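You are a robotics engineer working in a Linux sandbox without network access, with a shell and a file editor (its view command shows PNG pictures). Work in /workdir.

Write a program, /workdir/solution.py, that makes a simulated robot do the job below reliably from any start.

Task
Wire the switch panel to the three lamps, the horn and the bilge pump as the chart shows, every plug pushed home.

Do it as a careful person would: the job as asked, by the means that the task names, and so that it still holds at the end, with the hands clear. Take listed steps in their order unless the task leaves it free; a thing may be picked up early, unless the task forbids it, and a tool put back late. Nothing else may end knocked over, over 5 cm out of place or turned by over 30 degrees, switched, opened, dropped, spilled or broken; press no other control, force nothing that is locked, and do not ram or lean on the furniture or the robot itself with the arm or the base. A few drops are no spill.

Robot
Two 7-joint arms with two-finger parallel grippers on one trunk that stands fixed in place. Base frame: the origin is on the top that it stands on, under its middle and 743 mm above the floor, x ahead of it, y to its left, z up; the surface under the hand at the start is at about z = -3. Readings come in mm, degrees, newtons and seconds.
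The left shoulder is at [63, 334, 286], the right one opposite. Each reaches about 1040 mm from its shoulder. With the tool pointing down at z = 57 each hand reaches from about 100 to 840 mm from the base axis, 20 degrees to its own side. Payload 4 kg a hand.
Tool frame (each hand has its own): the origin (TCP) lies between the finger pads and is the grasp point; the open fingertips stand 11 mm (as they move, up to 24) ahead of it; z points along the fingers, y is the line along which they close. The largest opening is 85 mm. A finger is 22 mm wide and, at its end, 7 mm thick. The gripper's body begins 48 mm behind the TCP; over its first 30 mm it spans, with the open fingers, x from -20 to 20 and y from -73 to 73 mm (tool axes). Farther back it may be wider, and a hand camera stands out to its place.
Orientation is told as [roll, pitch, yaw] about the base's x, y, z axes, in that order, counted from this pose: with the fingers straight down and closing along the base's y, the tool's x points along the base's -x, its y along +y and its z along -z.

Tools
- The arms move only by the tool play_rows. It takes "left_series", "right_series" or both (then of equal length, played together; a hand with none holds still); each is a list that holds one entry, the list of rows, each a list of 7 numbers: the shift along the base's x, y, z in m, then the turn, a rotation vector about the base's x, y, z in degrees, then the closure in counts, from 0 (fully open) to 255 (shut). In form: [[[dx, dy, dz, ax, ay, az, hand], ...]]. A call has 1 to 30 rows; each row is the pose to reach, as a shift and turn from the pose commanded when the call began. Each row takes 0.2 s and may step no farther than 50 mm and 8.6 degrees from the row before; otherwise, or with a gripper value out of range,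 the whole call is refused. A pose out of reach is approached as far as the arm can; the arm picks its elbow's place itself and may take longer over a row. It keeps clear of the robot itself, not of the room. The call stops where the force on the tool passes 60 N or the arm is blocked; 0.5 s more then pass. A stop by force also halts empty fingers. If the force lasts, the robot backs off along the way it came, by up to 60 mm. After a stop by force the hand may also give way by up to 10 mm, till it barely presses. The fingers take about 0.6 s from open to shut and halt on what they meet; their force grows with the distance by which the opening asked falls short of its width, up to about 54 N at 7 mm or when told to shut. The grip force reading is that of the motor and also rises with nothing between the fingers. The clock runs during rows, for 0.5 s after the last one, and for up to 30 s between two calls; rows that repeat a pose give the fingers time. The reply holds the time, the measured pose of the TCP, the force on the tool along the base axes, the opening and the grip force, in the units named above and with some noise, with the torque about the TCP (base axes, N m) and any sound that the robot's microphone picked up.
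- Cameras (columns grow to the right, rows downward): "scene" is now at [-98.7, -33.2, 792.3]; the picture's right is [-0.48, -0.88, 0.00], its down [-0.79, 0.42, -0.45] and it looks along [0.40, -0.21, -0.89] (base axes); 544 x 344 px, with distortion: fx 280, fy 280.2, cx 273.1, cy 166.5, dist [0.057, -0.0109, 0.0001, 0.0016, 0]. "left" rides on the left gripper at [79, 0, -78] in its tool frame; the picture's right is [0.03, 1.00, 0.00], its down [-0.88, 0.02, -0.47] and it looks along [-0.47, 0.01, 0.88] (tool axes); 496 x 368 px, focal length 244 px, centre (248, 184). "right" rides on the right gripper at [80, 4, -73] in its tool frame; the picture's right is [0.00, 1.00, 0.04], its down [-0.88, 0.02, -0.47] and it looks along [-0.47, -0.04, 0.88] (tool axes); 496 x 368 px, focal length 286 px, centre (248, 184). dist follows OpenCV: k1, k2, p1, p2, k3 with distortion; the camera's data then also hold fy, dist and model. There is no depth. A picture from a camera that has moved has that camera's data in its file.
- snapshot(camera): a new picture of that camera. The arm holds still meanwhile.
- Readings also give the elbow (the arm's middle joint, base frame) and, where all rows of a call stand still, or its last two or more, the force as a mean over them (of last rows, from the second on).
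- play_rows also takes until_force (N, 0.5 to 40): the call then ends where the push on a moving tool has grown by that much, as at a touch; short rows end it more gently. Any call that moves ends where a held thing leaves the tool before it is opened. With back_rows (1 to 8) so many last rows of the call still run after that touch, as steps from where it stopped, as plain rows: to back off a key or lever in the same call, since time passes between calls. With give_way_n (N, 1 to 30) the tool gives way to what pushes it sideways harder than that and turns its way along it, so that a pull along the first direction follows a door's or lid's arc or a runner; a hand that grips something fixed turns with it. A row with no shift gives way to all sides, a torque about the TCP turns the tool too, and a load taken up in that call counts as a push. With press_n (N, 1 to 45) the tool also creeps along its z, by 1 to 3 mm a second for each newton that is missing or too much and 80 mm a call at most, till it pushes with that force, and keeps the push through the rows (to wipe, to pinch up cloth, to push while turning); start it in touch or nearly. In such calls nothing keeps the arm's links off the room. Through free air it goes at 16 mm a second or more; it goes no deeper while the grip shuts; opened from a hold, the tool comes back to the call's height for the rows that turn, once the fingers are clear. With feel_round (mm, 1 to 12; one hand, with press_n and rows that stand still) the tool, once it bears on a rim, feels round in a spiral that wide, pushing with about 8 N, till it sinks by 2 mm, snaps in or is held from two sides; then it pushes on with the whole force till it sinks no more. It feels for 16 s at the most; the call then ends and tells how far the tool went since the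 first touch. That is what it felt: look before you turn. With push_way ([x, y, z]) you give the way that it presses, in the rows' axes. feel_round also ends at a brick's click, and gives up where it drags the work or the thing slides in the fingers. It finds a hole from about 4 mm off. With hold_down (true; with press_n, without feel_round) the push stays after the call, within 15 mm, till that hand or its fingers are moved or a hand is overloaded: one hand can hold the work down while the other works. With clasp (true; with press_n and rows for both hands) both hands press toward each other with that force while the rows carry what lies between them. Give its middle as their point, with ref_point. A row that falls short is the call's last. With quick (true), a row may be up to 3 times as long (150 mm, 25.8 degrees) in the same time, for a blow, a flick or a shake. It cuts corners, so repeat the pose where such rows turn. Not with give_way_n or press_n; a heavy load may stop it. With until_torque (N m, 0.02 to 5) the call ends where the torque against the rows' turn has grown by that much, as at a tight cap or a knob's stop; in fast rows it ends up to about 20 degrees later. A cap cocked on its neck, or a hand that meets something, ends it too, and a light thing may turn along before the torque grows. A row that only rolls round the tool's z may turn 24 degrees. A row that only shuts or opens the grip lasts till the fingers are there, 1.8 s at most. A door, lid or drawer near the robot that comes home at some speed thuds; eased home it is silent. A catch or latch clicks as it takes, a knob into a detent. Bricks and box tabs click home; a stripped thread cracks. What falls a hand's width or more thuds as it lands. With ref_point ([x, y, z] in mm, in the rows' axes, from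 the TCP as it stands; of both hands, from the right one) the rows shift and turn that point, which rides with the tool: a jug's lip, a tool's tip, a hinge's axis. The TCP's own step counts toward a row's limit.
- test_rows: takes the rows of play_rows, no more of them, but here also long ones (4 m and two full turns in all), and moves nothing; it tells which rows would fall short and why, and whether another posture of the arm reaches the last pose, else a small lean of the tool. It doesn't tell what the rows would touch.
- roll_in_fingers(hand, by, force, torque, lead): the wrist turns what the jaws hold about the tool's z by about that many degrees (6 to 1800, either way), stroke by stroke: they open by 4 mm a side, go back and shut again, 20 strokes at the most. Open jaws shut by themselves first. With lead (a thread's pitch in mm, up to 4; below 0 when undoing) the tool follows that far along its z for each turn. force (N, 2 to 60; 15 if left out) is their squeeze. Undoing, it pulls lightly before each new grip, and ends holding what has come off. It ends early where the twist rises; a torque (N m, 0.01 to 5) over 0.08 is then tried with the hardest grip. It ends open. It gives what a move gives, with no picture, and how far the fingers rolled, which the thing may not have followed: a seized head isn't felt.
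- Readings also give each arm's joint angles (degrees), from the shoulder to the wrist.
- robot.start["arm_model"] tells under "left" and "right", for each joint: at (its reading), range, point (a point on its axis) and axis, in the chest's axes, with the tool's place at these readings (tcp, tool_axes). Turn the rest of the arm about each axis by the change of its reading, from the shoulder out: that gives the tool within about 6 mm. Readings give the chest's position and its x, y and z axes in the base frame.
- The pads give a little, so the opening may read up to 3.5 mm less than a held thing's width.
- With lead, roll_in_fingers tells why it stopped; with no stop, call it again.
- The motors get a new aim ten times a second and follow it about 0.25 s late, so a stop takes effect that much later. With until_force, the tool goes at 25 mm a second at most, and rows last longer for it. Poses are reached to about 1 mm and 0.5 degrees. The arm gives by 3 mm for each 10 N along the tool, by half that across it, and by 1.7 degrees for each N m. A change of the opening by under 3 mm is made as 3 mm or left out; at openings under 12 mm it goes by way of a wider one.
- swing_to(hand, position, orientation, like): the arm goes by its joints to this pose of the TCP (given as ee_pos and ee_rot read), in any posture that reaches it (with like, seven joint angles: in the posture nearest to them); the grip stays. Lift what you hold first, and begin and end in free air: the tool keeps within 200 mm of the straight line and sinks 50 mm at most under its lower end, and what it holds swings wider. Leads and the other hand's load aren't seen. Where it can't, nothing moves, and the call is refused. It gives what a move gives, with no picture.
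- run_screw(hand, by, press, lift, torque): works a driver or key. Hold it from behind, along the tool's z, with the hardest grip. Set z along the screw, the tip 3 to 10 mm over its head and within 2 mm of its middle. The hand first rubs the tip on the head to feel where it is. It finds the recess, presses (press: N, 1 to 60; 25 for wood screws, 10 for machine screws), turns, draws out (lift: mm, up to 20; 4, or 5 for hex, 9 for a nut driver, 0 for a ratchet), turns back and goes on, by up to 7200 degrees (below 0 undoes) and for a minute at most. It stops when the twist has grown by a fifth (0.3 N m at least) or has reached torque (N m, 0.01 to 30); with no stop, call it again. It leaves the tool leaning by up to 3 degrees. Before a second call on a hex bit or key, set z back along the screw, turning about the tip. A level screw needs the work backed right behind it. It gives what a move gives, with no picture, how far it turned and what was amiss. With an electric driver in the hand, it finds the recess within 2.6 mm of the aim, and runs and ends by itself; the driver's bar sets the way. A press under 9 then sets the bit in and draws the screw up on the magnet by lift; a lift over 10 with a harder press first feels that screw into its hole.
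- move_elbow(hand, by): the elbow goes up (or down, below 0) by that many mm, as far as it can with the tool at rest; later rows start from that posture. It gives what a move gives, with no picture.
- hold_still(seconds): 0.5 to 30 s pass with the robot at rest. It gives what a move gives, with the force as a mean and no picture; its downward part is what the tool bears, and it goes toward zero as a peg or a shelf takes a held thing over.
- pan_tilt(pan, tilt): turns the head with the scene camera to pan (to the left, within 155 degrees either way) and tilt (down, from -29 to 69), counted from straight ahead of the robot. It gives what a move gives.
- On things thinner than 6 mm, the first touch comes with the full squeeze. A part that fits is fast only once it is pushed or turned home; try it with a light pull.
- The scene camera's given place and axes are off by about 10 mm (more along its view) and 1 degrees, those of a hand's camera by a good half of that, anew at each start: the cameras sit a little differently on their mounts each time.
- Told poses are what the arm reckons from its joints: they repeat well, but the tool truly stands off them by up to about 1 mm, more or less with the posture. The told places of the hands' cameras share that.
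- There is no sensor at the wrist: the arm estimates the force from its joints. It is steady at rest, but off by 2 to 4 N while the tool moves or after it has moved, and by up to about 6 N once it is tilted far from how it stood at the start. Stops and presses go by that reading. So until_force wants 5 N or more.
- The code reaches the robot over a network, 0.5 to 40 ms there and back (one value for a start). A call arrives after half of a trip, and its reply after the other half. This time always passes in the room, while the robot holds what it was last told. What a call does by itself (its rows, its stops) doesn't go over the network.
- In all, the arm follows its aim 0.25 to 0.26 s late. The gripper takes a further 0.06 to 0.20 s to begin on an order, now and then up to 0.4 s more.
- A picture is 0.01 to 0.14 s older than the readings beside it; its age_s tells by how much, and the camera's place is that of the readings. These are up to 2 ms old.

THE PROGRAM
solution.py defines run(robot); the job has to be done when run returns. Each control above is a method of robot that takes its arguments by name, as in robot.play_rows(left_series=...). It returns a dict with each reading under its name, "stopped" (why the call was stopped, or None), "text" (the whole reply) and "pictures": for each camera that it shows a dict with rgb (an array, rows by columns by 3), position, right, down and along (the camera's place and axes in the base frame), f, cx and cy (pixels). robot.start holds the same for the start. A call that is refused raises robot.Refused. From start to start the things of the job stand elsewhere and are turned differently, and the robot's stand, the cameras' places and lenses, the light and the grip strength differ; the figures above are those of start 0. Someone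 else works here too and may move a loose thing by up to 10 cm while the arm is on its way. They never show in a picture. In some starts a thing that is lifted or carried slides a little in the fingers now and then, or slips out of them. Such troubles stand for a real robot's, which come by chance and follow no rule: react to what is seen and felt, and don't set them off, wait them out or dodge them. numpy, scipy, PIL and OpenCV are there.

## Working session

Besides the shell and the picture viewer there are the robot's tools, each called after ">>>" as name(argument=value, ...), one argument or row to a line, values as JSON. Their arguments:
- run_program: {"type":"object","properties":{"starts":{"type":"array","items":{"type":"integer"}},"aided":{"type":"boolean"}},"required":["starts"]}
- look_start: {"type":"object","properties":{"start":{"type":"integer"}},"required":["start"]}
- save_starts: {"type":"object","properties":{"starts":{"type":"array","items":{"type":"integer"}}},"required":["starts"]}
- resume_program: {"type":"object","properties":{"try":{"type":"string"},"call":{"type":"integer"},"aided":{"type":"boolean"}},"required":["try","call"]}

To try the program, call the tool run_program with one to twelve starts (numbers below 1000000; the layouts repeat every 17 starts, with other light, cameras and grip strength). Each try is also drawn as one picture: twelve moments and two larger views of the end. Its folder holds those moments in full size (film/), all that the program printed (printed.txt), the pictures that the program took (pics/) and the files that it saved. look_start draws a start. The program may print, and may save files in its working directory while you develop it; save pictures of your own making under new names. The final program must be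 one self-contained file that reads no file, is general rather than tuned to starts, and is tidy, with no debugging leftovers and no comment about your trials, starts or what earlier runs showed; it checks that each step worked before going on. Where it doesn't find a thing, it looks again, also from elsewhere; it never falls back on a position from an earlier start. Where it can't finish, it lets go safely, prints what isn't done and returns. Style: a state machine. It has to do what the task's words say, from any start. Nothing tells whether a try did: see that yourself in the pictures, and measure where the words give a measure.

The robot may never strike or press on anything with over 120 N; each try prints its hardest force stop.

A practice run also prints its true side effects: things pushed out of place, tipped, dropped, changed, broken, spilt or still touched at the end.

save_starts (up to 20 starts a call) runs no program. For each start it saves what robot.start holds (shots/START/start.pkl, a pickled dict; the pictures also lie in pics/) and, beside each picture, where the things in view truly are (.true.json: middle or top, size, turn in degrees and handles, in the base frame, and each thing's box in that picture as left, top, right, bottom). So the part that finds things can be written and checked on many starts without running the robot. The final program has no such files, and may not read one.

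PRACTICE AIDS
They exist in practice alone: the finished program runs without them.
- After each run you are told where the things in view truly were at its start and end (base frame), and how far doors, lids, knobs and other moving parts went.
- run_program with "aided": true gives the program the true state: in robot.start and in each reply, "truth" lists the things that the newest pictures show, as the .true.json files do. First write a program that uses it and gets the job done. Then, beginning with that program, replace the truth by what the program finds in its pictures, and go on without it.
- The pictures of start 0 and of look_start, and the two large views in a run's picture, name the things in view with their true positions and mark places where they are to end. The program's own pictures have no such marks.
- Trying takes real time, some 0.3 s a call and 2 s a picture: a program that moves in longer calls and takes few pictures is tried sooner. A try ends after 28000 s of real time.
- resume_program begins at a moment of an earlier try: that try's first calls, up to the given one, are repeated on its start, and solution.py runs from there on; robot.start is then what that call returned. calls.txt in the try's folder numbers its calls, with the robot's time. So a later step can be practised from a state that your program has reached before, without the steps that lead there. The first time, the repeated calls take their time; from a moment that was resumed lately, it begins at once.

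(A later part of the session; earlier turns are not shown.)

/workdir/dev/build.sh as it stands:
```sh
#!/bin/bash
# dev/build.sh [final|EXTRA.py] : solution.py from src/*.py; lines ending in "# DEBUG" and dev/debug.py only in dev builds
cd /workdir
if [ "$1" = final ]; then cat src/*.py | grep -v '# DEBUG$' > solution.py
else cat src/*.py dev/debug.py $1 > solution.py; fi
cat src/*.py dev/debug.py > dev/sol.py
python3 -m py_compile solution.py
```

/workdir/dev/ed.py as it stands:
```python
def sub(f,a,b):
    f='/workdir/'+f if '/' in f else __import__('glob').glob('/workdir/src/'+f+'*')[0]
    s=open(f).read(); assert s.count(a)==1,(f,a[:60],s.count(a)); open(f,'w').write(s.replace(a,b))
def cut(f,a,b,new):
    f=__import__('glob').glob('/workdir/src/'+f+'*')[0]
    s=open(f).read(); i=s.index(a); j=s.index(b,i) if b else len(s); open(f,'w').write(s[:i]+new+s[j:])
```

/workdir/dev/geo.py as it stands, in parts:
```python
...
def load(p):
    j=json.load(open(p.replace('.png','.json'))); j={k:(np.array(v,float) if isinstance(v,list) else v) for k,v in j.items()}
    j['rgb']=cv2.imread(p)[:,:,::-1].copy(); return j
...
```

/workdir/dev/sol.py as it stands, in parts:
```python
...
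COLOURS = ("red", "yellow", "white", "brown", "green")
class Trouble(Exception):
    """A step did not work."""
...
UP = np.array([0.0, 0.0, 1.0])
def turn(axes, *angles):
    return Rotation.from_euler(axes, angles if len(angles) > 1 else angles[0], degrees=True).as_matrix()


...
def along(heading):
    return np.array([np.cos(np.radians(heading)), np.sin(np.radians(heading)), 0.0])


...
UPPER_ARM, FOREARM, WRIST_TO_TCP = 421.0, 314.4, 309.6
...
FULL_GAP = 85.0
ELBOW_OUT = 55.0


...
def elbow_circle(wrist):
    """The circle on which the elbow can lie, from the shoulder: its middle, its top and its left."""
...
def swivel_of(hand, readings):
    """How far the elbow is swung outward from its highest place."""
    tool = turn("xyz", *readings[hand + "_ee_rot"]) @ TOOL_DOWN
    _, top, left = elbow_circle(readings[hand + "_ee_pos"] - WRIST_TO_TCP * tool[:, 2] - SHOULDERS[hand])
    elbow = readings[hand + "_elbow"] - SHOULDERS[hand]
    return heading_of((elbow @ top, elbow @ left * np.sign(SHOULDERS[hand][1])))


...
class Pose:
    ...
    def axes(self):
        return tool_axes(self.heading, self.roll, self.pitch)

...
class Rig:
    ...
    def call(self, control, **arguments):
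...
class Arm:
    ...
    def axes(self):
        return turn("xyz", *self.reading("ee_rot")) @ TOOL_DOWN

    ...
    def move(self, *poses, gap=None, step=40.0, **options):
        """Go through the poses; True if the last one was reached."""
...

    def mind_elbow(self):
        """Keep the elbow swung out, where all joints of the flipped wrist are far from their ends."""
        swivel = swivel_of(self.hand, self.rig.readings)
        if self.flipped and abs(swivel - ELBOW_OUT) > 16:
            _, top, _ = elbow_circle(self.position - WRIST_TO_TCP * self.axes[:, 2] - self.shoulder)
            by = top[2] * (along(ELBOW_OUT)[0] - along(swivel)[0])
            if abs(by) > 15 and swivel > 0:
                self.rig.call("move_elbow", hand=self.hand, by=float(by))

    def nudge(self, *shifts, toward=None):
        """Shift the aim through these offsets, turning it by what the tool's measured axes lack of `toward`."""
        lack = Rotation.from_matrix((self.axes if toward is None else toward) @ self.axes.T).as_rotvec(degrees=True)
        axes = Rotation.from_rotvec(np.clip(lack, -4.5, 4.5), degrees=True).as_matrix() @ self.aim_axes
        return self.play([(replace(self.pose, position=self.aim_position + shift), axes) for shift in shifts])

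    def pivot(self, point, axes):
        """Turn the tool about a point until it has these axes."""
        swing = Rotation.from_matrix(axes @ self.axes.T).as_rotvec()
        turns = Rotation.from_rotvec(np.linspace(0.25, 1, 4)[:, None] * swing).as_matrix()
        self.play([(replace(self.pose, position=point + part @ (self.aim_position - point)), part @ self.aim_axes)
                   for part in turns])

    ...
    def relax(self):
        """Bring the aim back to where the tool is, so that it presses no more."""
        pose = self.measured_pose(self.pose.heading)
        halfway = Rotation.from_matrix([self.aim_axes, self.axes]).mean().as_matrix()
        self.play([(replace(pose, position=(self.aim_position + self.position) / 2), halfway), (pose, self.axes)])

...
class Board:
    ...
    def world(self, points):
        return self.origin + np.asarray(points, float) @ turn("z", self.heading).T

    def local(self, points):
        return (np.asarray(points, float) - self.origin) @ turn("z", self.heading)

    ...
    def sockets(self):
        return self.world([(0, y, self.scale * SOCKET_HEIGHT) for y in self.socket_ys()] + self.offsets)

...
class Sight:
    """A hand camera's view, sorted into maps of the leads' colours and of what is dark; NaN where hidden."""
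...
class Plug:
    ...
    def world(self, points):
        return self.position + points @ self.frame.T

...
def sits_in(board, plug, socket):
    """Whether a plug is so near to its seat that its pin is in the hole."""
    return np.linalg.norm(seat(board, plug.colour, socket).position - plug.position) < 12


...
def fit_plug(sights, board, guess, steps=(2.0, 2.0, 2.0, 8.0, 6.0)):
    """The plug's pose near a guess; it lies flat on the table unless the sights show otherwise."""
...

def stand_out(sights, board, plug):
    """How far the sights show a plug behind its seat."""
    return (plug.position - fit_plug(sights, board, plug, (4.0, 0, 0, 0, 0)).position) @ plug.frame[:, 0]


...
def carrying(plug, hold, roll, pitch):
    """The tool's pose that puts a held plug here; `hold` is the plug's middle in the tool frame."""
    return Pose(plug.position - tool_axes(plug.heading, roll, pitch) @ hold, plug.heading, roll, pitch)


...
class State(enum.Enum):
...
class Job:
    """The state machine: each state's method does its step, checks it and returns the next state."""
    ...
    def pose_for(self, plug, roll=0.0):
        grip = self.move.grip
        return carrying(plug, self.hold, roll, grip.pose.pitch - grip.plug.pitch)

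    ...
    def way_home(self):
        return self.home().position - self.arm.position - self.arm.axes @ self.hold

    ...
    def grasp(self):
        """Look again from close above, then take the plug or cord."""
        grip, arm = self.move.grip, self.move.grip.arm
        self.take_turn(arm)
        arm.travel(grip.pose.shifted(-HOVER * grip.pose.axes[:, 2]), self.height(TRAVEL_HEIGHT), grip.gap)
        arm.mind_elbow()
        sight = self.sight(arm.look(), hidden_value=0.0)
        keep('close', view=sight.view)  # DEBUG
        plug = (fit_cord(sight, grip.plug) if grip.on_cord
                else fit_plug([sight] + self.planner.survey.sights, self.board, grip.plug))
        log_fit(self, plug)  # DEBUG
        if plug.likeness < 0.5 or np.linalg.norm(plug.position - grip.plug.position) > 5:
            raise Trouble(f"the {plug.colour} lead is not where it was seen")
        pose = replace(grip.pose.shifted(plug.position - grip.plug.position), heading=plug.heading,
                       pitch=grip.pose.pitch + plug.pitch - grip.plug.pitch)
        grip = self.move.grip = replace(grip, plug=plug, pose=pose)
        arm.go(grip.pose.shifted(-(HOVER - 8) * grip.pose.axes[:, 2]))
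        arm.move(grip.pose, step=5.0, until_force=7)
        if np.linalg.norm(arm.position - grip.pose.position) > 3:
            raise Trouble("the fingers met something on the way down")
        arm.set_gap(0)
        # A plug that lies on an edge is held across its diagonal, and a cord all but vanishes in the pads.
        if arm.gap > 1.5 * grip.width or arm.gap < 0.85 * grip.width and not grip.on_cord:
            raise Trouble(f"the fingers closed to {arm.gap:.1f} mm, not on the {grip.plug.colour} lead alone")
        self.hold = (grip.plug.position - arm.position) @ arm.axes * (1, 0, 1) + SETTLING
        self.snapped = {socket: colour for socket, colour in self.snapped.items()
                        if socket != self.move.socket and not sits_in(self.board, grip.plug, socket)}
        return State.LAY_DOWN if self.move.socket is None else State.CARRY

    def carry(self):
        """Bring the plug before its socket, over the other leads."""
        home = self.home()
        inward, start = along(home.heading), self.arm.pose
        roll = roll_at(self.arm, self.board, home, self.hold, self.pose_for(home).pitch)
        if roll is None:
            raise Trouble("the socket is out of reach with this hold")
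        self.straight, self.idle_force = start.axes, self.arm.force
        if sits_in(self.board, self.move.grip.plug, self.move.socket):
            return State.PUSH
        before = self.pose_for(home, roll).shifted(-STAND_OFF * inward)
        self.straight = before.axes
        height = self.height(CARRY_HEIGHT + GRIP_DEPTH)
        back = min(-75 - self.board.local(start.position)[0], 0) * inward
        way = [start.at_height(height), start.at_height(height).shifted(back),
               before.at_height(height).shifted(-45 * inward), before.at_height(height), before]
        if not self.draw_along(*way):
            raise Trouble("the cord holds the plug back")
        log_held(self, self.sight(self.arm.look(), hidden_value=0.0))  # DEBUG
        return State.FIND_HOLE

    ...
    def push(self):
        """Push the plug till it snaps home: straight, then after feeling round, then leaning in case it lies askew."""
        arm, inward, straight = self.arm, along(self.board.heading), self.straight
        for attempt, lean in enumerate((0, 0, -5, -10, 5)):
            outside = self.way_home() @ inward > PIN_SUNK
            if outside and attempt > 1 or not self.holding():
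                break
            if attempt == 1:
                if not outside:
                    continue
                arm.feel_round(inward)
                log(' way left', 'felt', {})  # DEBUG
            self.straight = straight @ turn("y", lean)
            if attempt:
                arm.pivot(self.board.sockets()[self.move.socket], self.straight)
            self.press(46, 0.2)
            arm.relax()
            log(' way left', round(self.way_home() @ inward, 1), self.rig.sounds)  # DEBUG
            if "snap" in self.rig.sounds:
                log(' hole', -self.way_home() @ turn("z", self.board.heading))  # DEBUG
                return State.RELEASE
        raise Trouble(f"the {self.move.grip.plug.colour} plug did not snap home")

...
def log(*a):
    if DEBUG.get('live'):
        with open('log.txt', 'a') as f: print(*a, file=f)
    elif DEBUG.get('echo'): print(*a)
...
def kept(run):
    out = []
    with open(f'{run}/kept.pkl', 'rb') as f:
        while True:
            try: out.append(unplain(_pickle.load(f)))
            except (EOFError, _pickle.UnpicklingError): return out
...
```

```bash
cd /workdir && cat > dev/plateau2.py <<'EOF'
import glob,re,sys,pickle; sys.path.insert(0,'dev')
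from sol import *
M=pickle.load(open('shots/0/start.pkl','rb'))['arm_model']
print({k:(v if k!='joints' else v[0]) for k,v in M['left'].items()} if isinstance(M['left'],dict) else M['left'][0])
def fk(hand,q):
    m=M[hand];R=np.eye(3);t=np.zeros(3);ax=[]
    for j,a in zip(m['joints'],q):
        p=R@j['point']+t;u=R@j['axis'];ax.append((p,u))
        Q=Rotation.from_rotvec(u*(a-j['at']),degrees=True).as_matrix();R=Q@R;t=Q@(t-p)+p
    return R@m['tcp']+t,ax
need={}
for d in sorted(glob.glob('runs/0[12][0-9]_*')):
    try: t=open(d+'/log.txt').read()
    except: continue
    for mv in t.split(' MOVE')[1:]:
        if '\nPUSH\n' not in mv: continue
        seg=re.split(r'\n(?:RELEASE|TROUBLE)',mv.split('\nPUSH\n')[1])[0]
        L=seg.split('\n');hand={'l':'left','r':'right'}[mv.split()[1]]
        Fs=[np.linalg.norm([float(x) for x in m.split(',')][:2]) for m in re.findall(r'F \[([^\]]*)\]',seg.split('snap')[0])]
        if 'snap' in seg and Fs: need.setdefault(int(d.split('start')[1]),[]).append(Fs[-1])
        for i,l in enumerate(L):
            if 'blocked' in l and i>0:
                m=re.search(r'F \[([^\]]*)\].* q (\S+) sw (\S+)',L[i-1])
                if m:
                    F=np.array([float(x) for x in m.group(1).split(',')]);tcp,ax=fk(hand,[float(x) for x in m.group(2).split(',')])
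                    if d>'runs/021': print(round(np.linalg.norm(F)),np.array([np.cross(tcp-19*UP-p,F)@u/1000 for p,u in ax]))
                break
print(sorted(int(np.median(v)) for v in need.values() if len(v)>4))
EOF
python3 dev/plateau2.py
```

```text
{'at': [39.4, 30.08, -1.38, 53.54, 0.69, 96.32, 139.47], 'range': [[-175.0, 175.0], [-126.0, 126.0], [-175.0, 175.0], [2.0, 145.0], [-175.0, 175.0], [-117.0, 117.0], [-175.0, 175.0]], 'point': [[60.0, 330.0, -128.3], [63.4, 334.2, 0.0], [148.9, 272.2, 182.1], [226.3, 200.4, 364.2], [379.6, 61.0, 387.5], [459.5, -7.5, 399.3], [459.5, -7.8, 231.8]], 'axis': [[0.0, 0.0, -1.0], [0.6347, 0.7727, 0.0], [0.3873, -0.3181, 0.8653], [0.6506, 0.7593, -0.012], [0.7555, -0.6456, 0.1113], [0.6497, 0.7602, -0.0001], [0.0009, -0.0009, -1.0]], 'slides': [False, False, False, False, False, False, False], 'tcp': [459.7, -7.9, 89.8], 'tool_axes': [[-1.0, -0.0002, -0.0009], [-0.0002, 1.0, -0.0009], [0.0009, -0.0009, -1.0]]}Traceback (most recent call last):
  File "/workdir/dev/plateau2.py", line 25, in <module>
    F=np.array([float(x) for x in m.group(1).split(',')]);tcp,ax=fk(hand,[float(x) for x in m.group(2).split(',')])
                                                                 ~~^^^^^^^^^^^^^^^^^^^^^^^^^^^^^^^^^^^^^^^^^^^^^^^^
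  File "/workdir/dev/plateau2.py", line 7, in fk
    for j,a in zip(m['joints'],q):
                   ~^^^^^^^^^^
KeyError: 'joints'
```

```bash
cd /workdir && python3 - <<'EOF'
s=open('dev/plateau2.py').read()
s=s.replace("for j,a in zip(m['joints'],q):","for j,a in zip([dict(point=np.array(p),axis=np.array(u),at=a) for p,u,a in zip(m['point'],m['axis'],m['at'])],q):")
s='\n'.join(l for l in s.split('\n') if not l.startswith('print({k'))
open('dev/plateau2.py','w').write(s)
EOF
python3 dev/plateau2.py
```

```text
32 [12.6  8.3 -8.2 11.6 -9.2  1.3 -0. ]
33 [-7.2  3.6  8.9  8.5 -5.3 -9.6  0. ]
40 [  3.4   8.6   1.5  19.6 -10.4  -5.2   0. ]
41 [ 1.8  8.   2.4 20.7 -9.1 -7.4 -0. ]
34 [ 16.7   7.1 -12.8  11.9 -10.   -0.4  -0. ]
28 [11.3  6.7 -7.  10.6 -8.6  0.  -0. ]
29 [14.6  5.7 -6.9 10.  -9.  -3.4 -0. ]
29 [-14.    1.1  12.    2.6   3.2  -8.8   0. ]
43 [-4.4  5.7  9.1 17.3 -9.3 -9.9  0. ]
38 [ 6.8  9.1 -3.7 18.  -9.1 -1.3 -0. ]
29 [-11.1   2.6  11.1   6.4   0.9  -9.4   0. ]
39 [11.5  9.  -9.3 17.3 -9.8 -3.4  0. ]
33 [13.3  7.2 -9.3 13.  -9.6 -1.9 -0. ]
38 [-13.4   9.    9.8  16.5   9.8   5.    0. ]
28 [-13.7   0.6  11.9   3.7   3.5  -8.5   0. ]
33 [-6.7  3.5  8.9 11.9 -4.6 -9.7  0. ]
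35 [ 5.9  7.2 -2.4 15.6 -9.6 -1.8 -0. ]
36 [ 14.    7.9 -11.1  12.6  -9.8   1.7  -0. ]
30 [-12.5   3.   12.    6.3   2.1  -9.6   0. ]
42 [-1.4  8.2  5.8 21.7 -7.7 -8.9  0. ]
32 [-7.2  2.7  8.2  7.6 -4.9 -9.3  0. ]
34 [ 4.1  7.3 -0.8 16.7 -8.6 -3.1  0. ]
34 [ 5.5  7.6 -1.2 15.3 -9.8 -1.7  0. ]
29 [ 5.1  6.1 -0.6 11.  -9.1 -0.2 -0. ]
29 [ 17.    5.  -10.2   9.3  -9.3   0.7  -0. ]
35 [ 8.7  8.3 -4.4 15.1 -9.9 -1.6 -0. ]
32 [ 13.    5.3 -10.2  11.2  -9.3   0.2  -0. ]
36 [11.8  8.8 -8.3 14.7 -9.9  0.  -0. ]
[5, 5, 5, 6, 6, 8, 8, 8, 8, 10, 10, 10, 10, 10, 12, 12, 13, 13, 14, 14, 15, 15, 16, 16, 17, 17, 17, 18, 19, 19, 20, 20, 20, 21, 24, 24, 24, 24, 25, 26, 27, 27, 27, 27, 27, 27, 27]
```

```bash
cd /workdir && ls runs | tr '\n' ' ' | cut -c1-1500; cat dev/replay.py; nproc
```

```text
003_start0 004_start0 005_start0 006_start0 006_start14 007_start10 007_start1003 007_start14 007_start3 007_start4 007_start5 007_start6 007_start8 008_start3 009_start1 009_start10 009_start4 010_start1 010_start10 010_start4 011_start1 012_start1 013_start1 014_start1 014_start10 014_start4 015_start0 015_start1 015_start10 015_start14 015_start2 015_start6 016_start0 016_start3 016_start5 016_start7 016_start8 016_start9 017_start11 017_start12 017_start13 017_start15 017_start16 017_start4 017_start7 018_start16 019_start16 020_start16 021_start170 021_start171 021_start172 021_start173 021_start175 021_start181 021_start182 021_start183 021_start185 021_start186 022_start190 022_start198 022_start199 022_start200 023_start170008 023_start17014 023_start1705 023_start34000 023_start340006 023_start51001 023_start510010 023_start680002 023_start6807 023_start850004 023_start85009 023_start935016 024_start5102 024_start5131 024_start5140 024_start5159 024_start5172 024_start5196 025_start5102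 025_start5159 025_start5196 
import sys,pickle,time;sys.path.insert(0,'dev')
from sol import *
import sol
from types import SimpleNamespace as NS
_C={}
def planner(run,i,**over):
    if run not in _C: _C[run]=[k for k in kept('runs/'+run) if k['tag']=='survey']
    k={**_C[run][i],**over};b=k['board']
    rig=Rig(NS(start=pickle.load(open('shots/0/start.pkl','rb'))));arms=[Arm(rig,h) for h in k['workers']]
    O=[Sight(v,b) for v in k['views']]
    return Planner(Survey(O,b,[seat(b,c,s) for s,c in k['filled'].items()]),arms,k['wiring'],k['filled'],*[[replace(g,arm=next(a for a in arms if a.hand==g.arm)) for g in k.get(n,[])] for n in ('tried','snagged')]),k
if __name__=='__main__':
    for a in sys.argv[1:]:
        r,i=a.split(':');P,k=planner(r,int(i));t=time.time();P.next_move(P.arms[0]);print(a,'%.1fs'%(time.time()-t),sorted(k['filled']),len(P.survey.plugs))
        for m in sorted(DEBUG['moves'],key=lambda m:m.cost)[:2]:print('   ',sol._M(P.board,m))
2
```

```bash
cd /workdir && cat > dev/t_tilt.py <<'EOF'
import sys,glob,re;sys.path.insert(0,'dev')
from sol import *
E=[]
for d in sorted(sum([glob.glob(f'runs/{r}_*') for r in sys.argv[1:]],[])):
    K=kept(d);t=open(d+'/log.txt').read()
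    moves=[m for m in t.split(' MOVE')[1:] if '\n fit' in m];i=0
    for k in K:
        if k['tag']=='survey': S=k
        if k['tag']!='close': continue
        m=moves[i];i+=1
        g=re.match(r' \S+ \S (\w)\((\S+),(\S+),(\S+) h(\S+) p(\S+) L(\S+)\) w(\d+)',m)
        if int(g.group(8))<10: continue
        b=S['board'];c=next(c for c in COLOURS if c[0]==g.group(1));x,y,z,h,p,L=map(float,g.groups()[1:7])
        guess=Plug(c,b.world((x,y,z)),b.heading+h,p)
        sights=[Sight(k['view'],b,hidden_value=0.0)]+[Sight(v,b) for v in S['views']]
        a=fit_plug(sights,b,guess)
        alts=[fit_plug(sights,b,replace(guess,position=guess.world(np.array(o)),pitch=pp)) for o,pp in (((-3,0,6),20),((0,0,6),-12))]
        T=[t['centre'] for t in k['truth'] or [] if t['name']==c+' plug']
        err=lambda f: min([np.linalg.norm(f.position-t) for t in T] or [-1])
        best=max([a]+alts,key=lambda f:f.likeness)
        E.append((err(a),err(best)))
        if err(a)>3 or np.linalg.norm(best.position-a.position)>2 or 'did not snap' in m: print(d[5:],i,c,'FAIL'*('did not snap' in m),*[f'| e{err(f):.1f} z{b.local(f.position)[2]:.0f} p{f.pitch:.0f} L{f.likeness:.2f}' for f in [a]+alts],flush=True)
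print(len(E),np.mean(E,0).round(2).tolist())
EOF
(python3 dev/t_tilt.py 025 017 > /tmp/a.txt 2>&1 &  python3 dev/t_tilt.py 016 023 > /tmp/b.txt 2>&1; wait); cat /tmp/a.txt /tmp/b.txt
```

```text
017_start12 4 green  | e127.4 z8 p0 L-0.00 | e128.7 z8 p-0 L-0.00 | e127.4 z8 p0 L-0.00
017_start12 6 yellow  | e50.4 z8 p0 L0.09 | e51.8 z14 p17 L0.03 | e47.6 z8 p0 L0.09
017_start12 7 red  | e55.4 z8 p0 L-0.00 | e56.5 z8 p-0 L-0.00 | e55.4 z8 p0 L-0.00
017_start12 8 white  | e53.8 z8 p0 L-0.00 | e52.1 z14 p26 L-0.01 | e53.8 z8 p0 L-0.00
017_start12 9 white  | e150.7 z8 p0 L-0.00 | e161.0 z8 p-0 L0.04 | e149.6 z14 p0 L-0.02
017_start12 10 red  | e66.1 z8 p0 L-0.00 | e69.5 z8 p-0 L-0.00 | e66.8 z8 p0 L-0.00
017_start12 11 red  | e39.1 z8 p0 L0.08 | e36.7 z14 p11 L0.06 | e35.5 z14 p-3 L0.06
017_start12 12 red  | e114.4 z8 p0 L-0.00 | e135.6 z8 p-1 L0.04 | e114.4 z8 p0 L-0.00
Traceback (most recent call last):
  File "/workdir/dev/t_tilt.py", line 10, in <module>
    m=moves[i];i+=1
      ~~~~~^^^
IndexError: list index out of range
016_start0 7 red  | e177.3 z8 p0 L-0.00 | e179.5 z8 p-0 L-0.00 | e177.3 z8 p0 L-0.00
016_start0 8 red  | e278.5 z8 p0 L-0.00 | e279.8 z8 p-0 L-0.00 | e278.5 z8 p0 L-0.00
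016_start0 9 red  | e302.8 z8 p0 L-0.00 | e303.5 z8 p-0 L-0.00 | e302.8 z8 p0 L-0.00
016_start0 10 red  | e144.9 z8 p0 L-0.00 | e147.6 z8 p-0 L-0.00 | e144.9 z8 p0 L-0.00
016_start0 12 white  | e35.9 z8 p0 L0.00 | e36.1 z8 p0 L-0.00 | e35.9 z8 p0 L0.00
016_start0 13 white  | e93.7 z8 p0 L0.04 | e99.6 z14 p14 L-0.02 | e93.7 z8 p0 L0.04
016_start0 14 white  | e32.6 z8 p0 L0.09 | e42.0 z20 p33 L0.04 | e32.6 z8 p0 L0.09
Traceback (most recent call last):
  File "/workdir/dev/t_tilt.py", line 10, in <module>
    m=moves[i];i+=1
      ~~~~~^^^
IndexError: list index out of range
```

```bash
cd /workdir && (python3 dev/t_tilt.py 025 021 > /tmp/a.txt 2>&1 &  python3 dev/t_tilt.py 023 > /tmp/b.txt 2>&1; wait); cat /tmp/a.txt /tmp/b.txt | cut -c1-140
```

```text
021_start173 4 green FAIL | e-1.0 z13 p0 L0.90 | e-1.0 z13 p-0 L0.90 | e-1.0 z13 p0 L0.90
025_start5102 11 green FAIL | e1.7 z8 p-1 L0.90 | e5.0 z12 p4 L0.79 | e4.2 z11 p-14 L0.87
025_start5159 5 red FAIL | e0.3 z38 p-13 L0.83 | e0.5 z38 p-8 L0.83 | e0.4 z38 p-8 L0.83
025_start5159 6 red FAIL | e7.5 z8 p1 L0.78 | e2.0 z14 p19 L0.81 | e7.5 z8 p1 L0.78
025_start5159 7 red  | e6.4 z12 p0 L0.67 | e1.8 z16 p14 L0.70 | e4.9 z13 p0 L0.66
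025_start5159 8 red  | e10.0 z9 p3 L0.58 | e2.6 z14 p21 L0.65 | e5.6 z14 p6 L0.63
025_start5159 13 white FAIL | e0.9 z8 p0 L0.86 | e0.8 z8 p-1 L0.86 | e0.9 z8 p0 L0.86
025_start5159 20 white  | e3.0 z10 p1 L0.89 | e2.5 z10 p2 L0.89 | e3.7 z9 p0 L0.89
025_start5196 13 brown FAIL | e1.3 z8 p0 L0.93 | e1.1 z8 p-2 L0.93 | e1.1 z8 p-2 L0.93
162 [-0.16, -0.27]
023_start17014 7 brown FAIL | e-1.0 z21 p0 L0.85 | e-1.0 z21 p-0 L0.84 | e-1.0 z21 p0 L0.85
023_start510010 6 green FAIL | e-1.0 z11 p0 L0.90 | e-1.0 z9 p-0 L0.89 | e-1.0 z11 p0 L0.90
023_start85009 10 white FAIL | e-1.0 z12 p4 L0.91 | e-1.0 z10 p6 L0.91 | e-1.0 z11 p4 L0.91
163 [-1.0, -1.0]
```

```bash
cd /workdir && cat > /tmp/e3.py <<'EOF'
import sys; sys.path.insert(0,'dev')
from ed import *
sub('50', '''def stand_out(sights''', '''def refit_plug(sights, board, guess):
    """The pose of a plug that was seen before; its cord may hold its tail up, so that it stands on its pin."""
    propped = replace(guess, position=guess.world(np.array([-3.0, 0.0, 6.0])), pitch=20.0)
    return max((fit_plug(sights, board, start) for start in (guess, propped)), key=lambda fit: fit.likeness)


def stand_out(sights''')
sub('70', '''else fit_plug([sight] +''', '''else refit_plug([sight] +''')
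cut('70', '''        if plug.likeness < 0.5 or''', '''        grip = self.move.grip = replace''', '''        if plug.likeness < 0.5 or np.linalg.norm((plug.position - grip.plug.position)[:2]) > 7:
            raise Trouble(f"the {plug.colour} lead is not where it was seen")
        hold = (grip.plug.position - grip.pose.position) @ grip.pose.axes
        pose = carrying(plug, hold, grip.pose.roll, grip.pose.pitch + plug.pitch - grip.plug.pitch)
''')
sub('70', '''        self.straight, self.idle_force = start.axes, self.arm.force
        if sits_in(self.board, self.move.grip.plug, self.move.socket):
            return State.PUSH
''', '''        if sits_in(self.board, self.move.grip.plug, self.move.socket):
            self.straight, self.idle_force = self.pose_for(home, start.roll).axes, self.arm.force
            self.arm.pivot(self.board.sockets()[self.move.socket], self.straight)
            return State.PUSH
''')
sub('70', '''            self.straight = straight @ turn("y", lean)
''', '''            if attempt == 3:
                arm.swivel_elbow(ELBOW_BRACED)
            self.straight = straight @ turn("y", lean)
''')
cut('20', '''    def mind_elbow(self):''', '''    def nudge(self''', '''    def swivel_elbow(self, wanted):
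        swivel = swivel_of(self.hand, self.rig.readings)
        _, top, _ = elbow_circle(self.position - WRIST_TO_TCP * self.axes[:, 2] - self.shoulder)
        by = top[2] * (along(wanted)[0] - along(swivel)[0])
        if abs(by) > 15 and swivel > 0:
            self.rig.call("move_elbow", hand=self.hand, by=float(by))

    def mind_elbow(self):
        """Keep the elbow swung out, where all joints of the flipped wrist are far from their ends."""
        if self.flipped and abs(swivel_of(self.hand, self.rig.readings) - ELBOW_OUT) > 16:
            self.swivel_elbow(ELBOW_OUT)

''')
sub('20', '''ELBOW_OUT = 55.0
''', '''# The elbow's swivel for reaching the whole table, and for a push that the wrist's joints have to share.
ELBOW_OUT, ELBOW_BRACED = 55.0, 30.0
''')
EOF
python3 /tmp/e3.py; cat > dev/inject.py <<'EOF'

_N = {'release': 0, 'carry': 0, 'push': 0}
_release, _carry, _push = Job.release, Job.carry, Job.push
def _rel(self):
    _N['release'] += 1
    if _N['release'] in (1, 2, 5, 6):
        s = self.rig.sounds; self.rig.sounds = ''; st = self.straight
        try: _push(self)
        except Trouble: pass
        self.arm.pivot(self.board.sockets()[self.move.socket], st); self.arm.relax()
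        log(' INJECT all pushes', self.rig.sounds); self.rig.sounds += s
    if _N['release'] in (3, 7):
        for k in range(14):
            self.arm.nudge(-1.5 * along(self.board.heading))
            if 'pop' in self.rig.sounds: break
        self.arm.relax()
        for k in range(4):
            want = self.way_home() @ along(self.board.heading) - 5.5
            if want > 0.5: self.arm.nudge(want * along(self.board.heading))
        self.arm.relax()
        log(' INJECT left at', self.rig.sounds, self.way_home() @ along(self.board.heading))
    return _release(self)
Job.release = _rel
EOF
dev/build.sh dev/inject.py && echo ok
```

```text
ok
```

>>> run_program(
  starts=[5131,5159],
  aided=true,
)

```text
start 5131: the program ran to its end; ended at 1767 s after 1130 calls; force stops 0; side effects: none; picture: runs/026_start5131/film.png
truly, at the start (base frame, mm): red lead middle [513.0, 114.0, -1.0]; red plug middle [591.0, 59.0, 1.0], turned -143.0 degrees; red plug middle [565.0, 26.0, 3.0], turned -160.0 degrees; yellow lead middle [785.0, 232.0, -3.0]; yellow plug middle [745.0, 153.0, 1.0], turned 126.0 degrees; yellow plug middle [682.0, 168.0, 1.0], turned 131.0 degrees; white lead middle [297.0, 83.0, -2.0]; white plug middle [396.0, 34.0, 1.0], turned -130.0 degrees; white plug middle [347.0, -11.0, 1.0], turned -129.0 degrees; brown lead middle [210.0, 86.0, -3.0]; brown plug middle [259.0, -8.0, 1.0], turned -167.0 degrees; brown plug middle [189.0, -23.0, 1.0], turned 178.0 degrees; green lead middle [457.0, 85.0, -2.0]; green plug middle [504.0, -9.0, 1.0], turned -152.0 degrees; green plug middle [433.0, -21.0, 1.0], turned 178.0 degrees; wiring chart middle [551.0, -272.0, 155.0], turned -174.0 degrees
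truly, at the end (base frame, mm): red lead middle [656.0, 45.0, 19.0]; red plug middle [814.0, 2.0, 31.0], turned -171.0 degrees; red plug middle [542.0, -26.0, 30.0], turned -176.0 degrees; yellow lead middle [608.0, 66.0, 18.0]; yellow plug middle [726.0, -8.0, 31.0], turned -173.0 degrees; yellow plug middle [493.0, -31.0, 31.0], turned -176.0 degrees; white lead middle [523.0, 62.0, 12.0]; white plug middle [637.0, -16.0, 31.0], turned -175.0 degrees; white plug middle [443.0, -35.0, 31.0], turned -176.0 degrees; brown lead middle [310.0, 51.0, 13.0]; brown plug middle [392.0, -41.0, 31.0], turned -173.0 degrees; brown plug middle [248.0, -52.0, 32.0], turned -175.0 degrees; green lead middle [701.0, 280.0, 0.0]; green plug middle [754.0, 197.0, 4.0], turned -168.0 degrees; green plug middle [683.0, 168.0, 2.0], turned -161.0 degrees; wiring chart middle [551.0, -272.0, 155.0], turned -174.0 degrees
Not wired: green. Last setback: the cord holds the plug back.

start 5159: the program ran to its end; ended at 1309 s after 879 calls; force stops 0; side effects: none; picture: runs/026_start5159/film.png
truly, at the start (base frame, mm): red lead middle [238.0, 159.0, 2.0]; red plug middle [344.0, 177.0, 6.0], turned -95.0 degrees; red plug middle [332.0, 136.0, 6.0], turned -75.0 degrees; yellow lead middle [284.0, 330.0, 2.0]; yellow plug middle [378.0, 381.0, 6.0], turned -83.0 degrees; yellow plug middle [393.0, 283.0, 6.0], turned -101.0 degrees; white lead middle [134.0, -112.0, 2.0]; white plug middle [221.0, -54.0, 6.0], turned -79.0 degrees; white plug middle [246.0, -124.0, 6.0], turned -80.0 degrees; brown lead middle [234.0, -293.0, 2.0]; brown plug middle [278.0, -188.0, 6.0], turned -25.0 degrees; brown plug middle [341.0, -269.0, 6.0], turned -56.0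 degrees; green lead middle [298.0, 27.0, 2.0]; green plug middle [372.0, -1.0, 6.0], turned -105.0 degrees; green plug middle [370.0, -67.0, 6.0], turned -100.0 degrees; wiring chart middle [651.0, 68.0, 144.0], turned -94.0 degrees
truly, at the end (base frame, mm): red lead middle [337.0, 254.0, 19.0]; red plug middle [420.0, 385.0, 35.0], turned -91.0 degrees; red plug middle [398.0, 110.0, 35.0], turned -98.0 degrees; yellow lead middle [320.0, 185.0, 15.0]; yellow plug middle [413.0, 295.0, 35.0], turned -92.0 degrees; yellow plug middle [394.0, 62.0, 35.0], turned -98.0 degrees; white lead middle [306.0, 117.0, 17.0]; white plug middle [405.0, 206.0, 35.0], turned -92.0 degrees; white plug middle [390.0, 13.0, 35.0], turned -96.0 degrees; brown lead middle [284.0, -99.0, 16.0]; brown plug middle [386.0, -36.0, 35.0], turned -93.0 degrees; brown plug middle [375.0, -182.0, 35.0], turned -95.0 degrees; green lead middle [290.0, -155.0, 20.0]; green plug middle [383.0, -84.0, 36.0], turned -93.0 degrees; green plug middle [367.0, -277.0, 35.0], turned -95.0 degrees
All five leads are wired.
```

```bash
cd /workdir; for d in runs/026_*; do echo $d; grep -h "TROUBLE\|INJECT\|stand out\|MOVE\| hole\|felt" $d/log.txt | sed 's/np.float64//g' | awk '/MOVE/{n++; print n, $0; next} {print}' | cut -c1-130; done
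```

```text
runs/026_start5131
1  MOVE 1.7 l r(-96,157,8 h32 p0 L0.89) w16 a-4 g30 r0 p0 c0.7 -> 5
 hole [ 0.  -0.5 -1. ]
 INJECT all pushes 
2  MOVE -0.8 l r(-76,185,2 h1 p0 L0.00) w7 a0 g21 r0 p0 c0.7 -> r(-220,225,2 h1 p0 L0.00)
3  MOVE -5.0 l r(-186,204,8 h-81 p0 L0.87) w16 a-4 g27 r0 p0 c1.0 -> 0
 hole [-0.7 -0.6  0.5]
 INJECT all pushes 
4  MOVE 0.6 l w(-90,-40,8 h44 p0 L0.91) w16 a-4 g30 r0 p0 c0.6 -> 7
 hole [-1.4 -0.5 -0.5]
 INJECT left at snappop 5.5327542669725664
 stand out {0: (1.0), 5: (0.0), 7: (7.5)}
5  MOVE -11.3 l w(-21,192,36 h6 p0 L0.91) w16 a-4 g30 r0 p0 c0.7 -> 7
 hole [-0.4 -0.2 -2.9]
6  MOVE -5.4 l w(-88,-20,8 h-27 p0 L0.92) w16 a-4 g30 r0 p0 c0.6 -> 2
 hole [-1.8 -0.1 -0.3]
 INJECT all pushes 
7  MOVE 0.6 l b(-63,-179,8 h7 p-2 L0.86) w16 a-4 g30 r0 p-2 c0.6 -> 3
 hole [-1.7 -0.5  0.4]
 INJECT all pushes 
8  MOVE -5.5 l b(-60,-226,9 h-53 p-3 L0.86) w16 a-4 g30 r0 p-3 c0.5 -> 8
 hole [-2.4 -0.3  1.4]
 INJECT left at snappop 5.302670276064977
 stand out {0: (3.0), 2: (2.0), 3: (1.5), 5: (0.5), 7: (1.0), 8: (2.5)}
9  MOVE -10.7 l r(-14,101,37 h-5 p-4 L0.79) w16 a-4 g30 r0 p-4 c1.3 -> 0
TROUBLE the red plug did not snap home
10  MOVE -5.0 l r(-174,183,8 h-20 p1 L0.67) w16 a-4 g30 r0 p1 c1.0 -> 0
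 way left felt {}
 hole [ 0.1 -0.4 -6.9]
11  MOVE 0.7 l g(-213,111,8 h-130 p0 L0.89) w16 a-4 g30 r0 p0 c0.7 -> 9
TROUBLE the cord holds the plug back
12  MOVE 5.6 l g(-184,164,2 h-21 p0 L0.00) w7 a0 g21 r0 p0 c0.7 -> g(-237,179,2 h-21 p0 L0.00)
13  MOVE 5.0 l g(-127,225,2 h-78 p0 L0.00) w7 a0 g21 r0 p0 c0.8 -> g(-212,218,2 h-78 p0 L0.00)
14  MOVE 5.0 l y(-266,285,2 h-66 p0 L0.00) w7 a0 g21 r0 p0 c0.7 -> y(-319,300,2 h-66 p0 L0.00)
15  MOVE 5.1 l g(-129,174,23 h-14 p0 L0.00) w7 a0 g21 r0 p0 c0.7 -> g(-235,204,23 h-14 p0 L0.00)
16  MOVE 6.0 l g(-202,221,7 h86 p0 L0.00) w7 a0 g21 r0 p0 c0.7 -> g(-260,237,7 h86 p0 L0.00)
17  MOVE 1.4 l y(-305,263,8 h-80 p0 L0.70) w16 a-4 g30 r0 p0 c1.4 -> 1
 hole [ 0.6 -0.1  0.3]
18  MOVE -4.9 l y(-152,280,8 h77 p0 L0.89) w16 a-4 g30 r0 p0 c0.7 -> 6
 hole [-0.2 -0.4 -0.4]
19  MOVE 6.7 l g(-155,314,2 h3 p0 L0.00) w7 a0 g21 r0 p0 c0.7 -> g(-242,339,2 h3 p0 L0.00)
20  MOVE 7.5 l g(-118,298,6 h-67 p0 L0.00) w7 a0 g21 r0 p0 c0.8 -> g(-209,323,6 h-67 p0 L0.00)
21  MOVE 10.0 l g(-132,255,29 h-56 p-1 L0.86) w16 a-4 g30 r0 p-1 c3.8 -> g(-198,260,8 h-45 p0 L0.00)
22  MOVE 9.6 l g(-190,248,14 h-66 p9 L0.83) w16 a-4 g30 r0 p9 c4.4 -> g(-198,276,8 h-45 p0 L0.00)
23  MOVE 11.2 l g(-180,267,12 h-47 p15 L0.81) w16 a-19 g27 r0 p15 c4.8 -> g(-174,340,8 h30 p0 L0.00)
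24  MOVE 10.5 l g(-173,342,9 h13 p4 L0.86) w16 a-4 g30 r4 p-0 c4.0 -> g(-214,340,8 h15 p0 L0.00)
25  MOVE 10.2 l g(-207,341,10 h14 p3 L0.82) w16 a-4 g30 r0 p-2 c3.9 -> g(-206,316,8 h15 p0 L0.00)
26  MOVE 12.0 l g(-204,317,9 h7 p2 L0.88) w16 a-4 g30 r0 p2 c4.7 -> g(-214,340,8 h0 p0 L0.00)
27  MOVE 13.5 l g(-202,340,8 h6 p0 L0.87) w16 a-19 g25 r0 p0 c5.9 -> g(-238,348,8 h0 p0 L0.00)
28  MOVE 13.6 l g(-207,352,8 h13 p1 L0.86) w16 a-4 g30 r0 p-4 c5.9 -> g(-198,300,8 h15 p0 L0.00)
29  MOVE 13.5 l g(-197,302,10 h3 p0 L0.87) w16 a-4 g27 r0 p0 c4.8 -> g(-198,324,8 h0 p0 L0.00)
30  MOVE 15.2 l g(-251,324,16 h-15 p0 L0.00) w7 a0 g21 r0 p0 c3.7 -> g(-303,339,16 h-15 p0 L0.00)
31  MOVE 13.3 l g(-254,361,8 h35 p0 L0.86) w16 a-4 g30 r0 p-5 c3.9 -> g(-206,340,8 h30 p0 L0.00)
32  MOVE 16.5 l g(-228,238,5 h27 p0 L0.00) w7 a0 g21 r0 p0 c3.7 -> g(-291,256,5 h27 p0 L0.00)
runs/026_start5159
1  MOVE 4.2 l y(-58,367,8 h14 p0 L0.84) w15 a-4 g29 r0 p0 c0.5 -> y(-134,436,8 h15 p0 L0.00)
2  MOVE 4.0 r y(-108,327,8 h-4 p0 L0.82) w15 a-4 g29 r4 p0 c1.0 -> y(-174,324,8 h0 p0 L0.00)
3  MOVE 0.6 l r(-75,161,8 h1 p0 L0.83) w15 a-4 g29 r0 p0 c0.6 -> 5
 hole [-0.6 -0.1  0. ]
 INJECT all pushes 
4  MOVE -5.5 l r(-99,223,8 h-40 p0 L0.85) w15 a-4 g29 r0 p0 c0.5 -> 0
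 hole [-1.6  0.2  0.3]
 INJECT all pushes 
5  MOVE 0.7 r y(-168,322,8 h-7 p0 L0.83) w15 a-4 g29 r0 p0 c0.7 -> 1
 hole [-1.3 -0.2 -0.3]
 INJECT left at snappop 6.080821762458929
 stand out {0: (2.0), 1: (6.0), 5: (-0.5)}
6  MOVE -11.2 r y(-17,49,37 h179 p0 L0.77) w15 a-4 g25 r0 p0 c0.8 -> 1
TROUBLE play_rows was refused: row 1 steps farther than a row can; nothing moved
7  MOVE 0.6 r y(-209,12,8 h-76 p0 L0.83) w15 a-4 g29 r0 p0 c0.6 -> 1
 hole [-2.2 -0.4  0. ]
8  MOVE -5.0 r y(-131,219,8 h28 p0 L0.83) w15 a-4 g29 r0 p0 c0.9 -> 6
TROUBLE the fingers met something on the way down
9  MOVE -4.0 l y(-126,214,8 h73 p0 L0.86) w15 a-4 g29 r0 p-5 c2.0 -> 6
 hole [-0.4 -0.  -0.4]
 INJECT all pushes 
10  MOVE 3.4 l g(-33,-16,8 h-9 p0 L0.78) w15 a-4 g29 r0 p0 c0.6 -> g(-206,12,8 h-15 p0 L0.00)
11  MOVE 4.2 l g(-161,-3,8 h21 p0 L0.84) w15 a2 g29 r0 p0 c1.0 -> g(-214,-44,8 h15 p0 L0.00)
12  MOVE 0.6 l w(-179,-79,8 h17 p0 L0.78) w15 a-4 g29 r0 p0 c0.6 -> 7
 hole [-0.4  0.2 -0.3]
 INJECT all pushes 
13  MOVE -4.9 r w(-151,-27,8 h-72 p3 L0.85) w15 a-4 g29 r0 p3 c1.1 -> 2
 hole [-0.9 -0.4  1.1]
 INJECT left at snappop 5.4257215198238775
 stand out {0: (2.5), 1: (2.5), 2: (8.0), 5: (0.5), 6: (-1.0), 7: (2.0)}
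14  MOVE -11.4 r w(-20,3,34 h-5 p-3 L0.83) w15 a-4 g29 r0 p-3 c0.6 -> 2
 hole [ 0.7 -0.1 -3.2]
15  MOVE 0.7 r b(-112,-209,8 h69 p0 L0.88) w15 a-4 g25 r0 p0 c0.7 -> 3
 hole [-1.  -0.4  1.1]
16  MOVE -5.5 r b(-88,-188,8 h-48 p0 L0.78) w15 a-4 g29 r0 p0 c0.5 -> 8
 hole [-1.7 -0.5 -0.2]
17  MOVE 4.9 r g(-190,27,2 h25 p0 L0.00) w7 a0 g21 r0 p0 c0.6 -> g(-243,42,2 h25 p0 L0.00)
18  MOVE 5.4 r g(-239,40,2 h25 p0 L0.00) w7 a0 g21 r0 p0 c0.6 -> g(-292,78,2 h25 p0 L0.00)
19  MOVE 0.6 r g(-256,100,8 h39 p0 L0.86) w15 a-4 g29 r0 p0 c0.6 -> 9
 hole [-1.6 -0.2 -0.3]
20  MOVE -4.8 r g(-170,-75,8 h95 p0 L0.90) w15 a-4 g27 r0 p0 c1.2 -> 4
 hole [ 1.6 -0.4 -0.3]
```

```bash
cd /workdir && grep -h "TROUBLE\|MOVE" runs/024_start5131/log.txt | cut -c1-110; python3 dev/top.py 026_start5131:0,1,2,3,10,11,16,18,21,25 -150 450
```

```text
 MOVE 1.7 l r(-96,157,8 h32 p0 L0.89) w16 a-4 g30 r0 p0 c0.7 -> 5
 MOVE -0.8 l r(-75,185,2 h4 p0 L0.00) w7 a0 g21 r0 p0 c0.8 -> r(-219,226,2 h4 p0 L0.00)
 MOVE -5.0 l r(-188,213,17 h-88 p0 L0.85) w16 a-4 g27 r0 p0 c1.0 -> 0
 MOVE 0.6 l w(-91,-40,8 h43 p0 L0.90) w16 a-4 g30 r0 p0 c0.6 -> 7
 MOVE -5.4 l w(-93,-4,8 h-29 p0 L0.93) w16 a-4 g30 r0 p0 c0.6 -> 2
 MOVE 0.6 l b(-63,-179,8 h7 p0 L0.87) w16 a-4 g30 r0 p0 c0.6 -> 3
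 MOVE -5.5 l b(-59,-227,9 h-53 p-3 L0.85) w16 a-4 g30 r0 p-3 c0.5 -> 8
 MOVE 0.6 l g(-227,116,8 h-127 p-1 L0.91) w16 a-4 g30 r0 p-1 c0.6 -> 9
 MOVE 0.7 l y(-196,259,8 h-54 p0 L0.83) w16 a-4 g30 r0 p0 c0.7 -> 1
 MOVE -4.8 l y(-138,270,8 h76 p0 L0.87) w16 a-4 g27 r0 p0 c0.8 -> 6
 MOVE 0.9 l g(-95,-62,19 h38 p0 L0.00) w7 a0 g21 r0 p-5 c1.8 -> g(-141,-157,19 h38 p0 L0.00)
 MOVE -4.8 l g(-78,-39,13 h70 p20 L0.71) w16 a-4 g27 r0 p20 c1.2 -> 4
```

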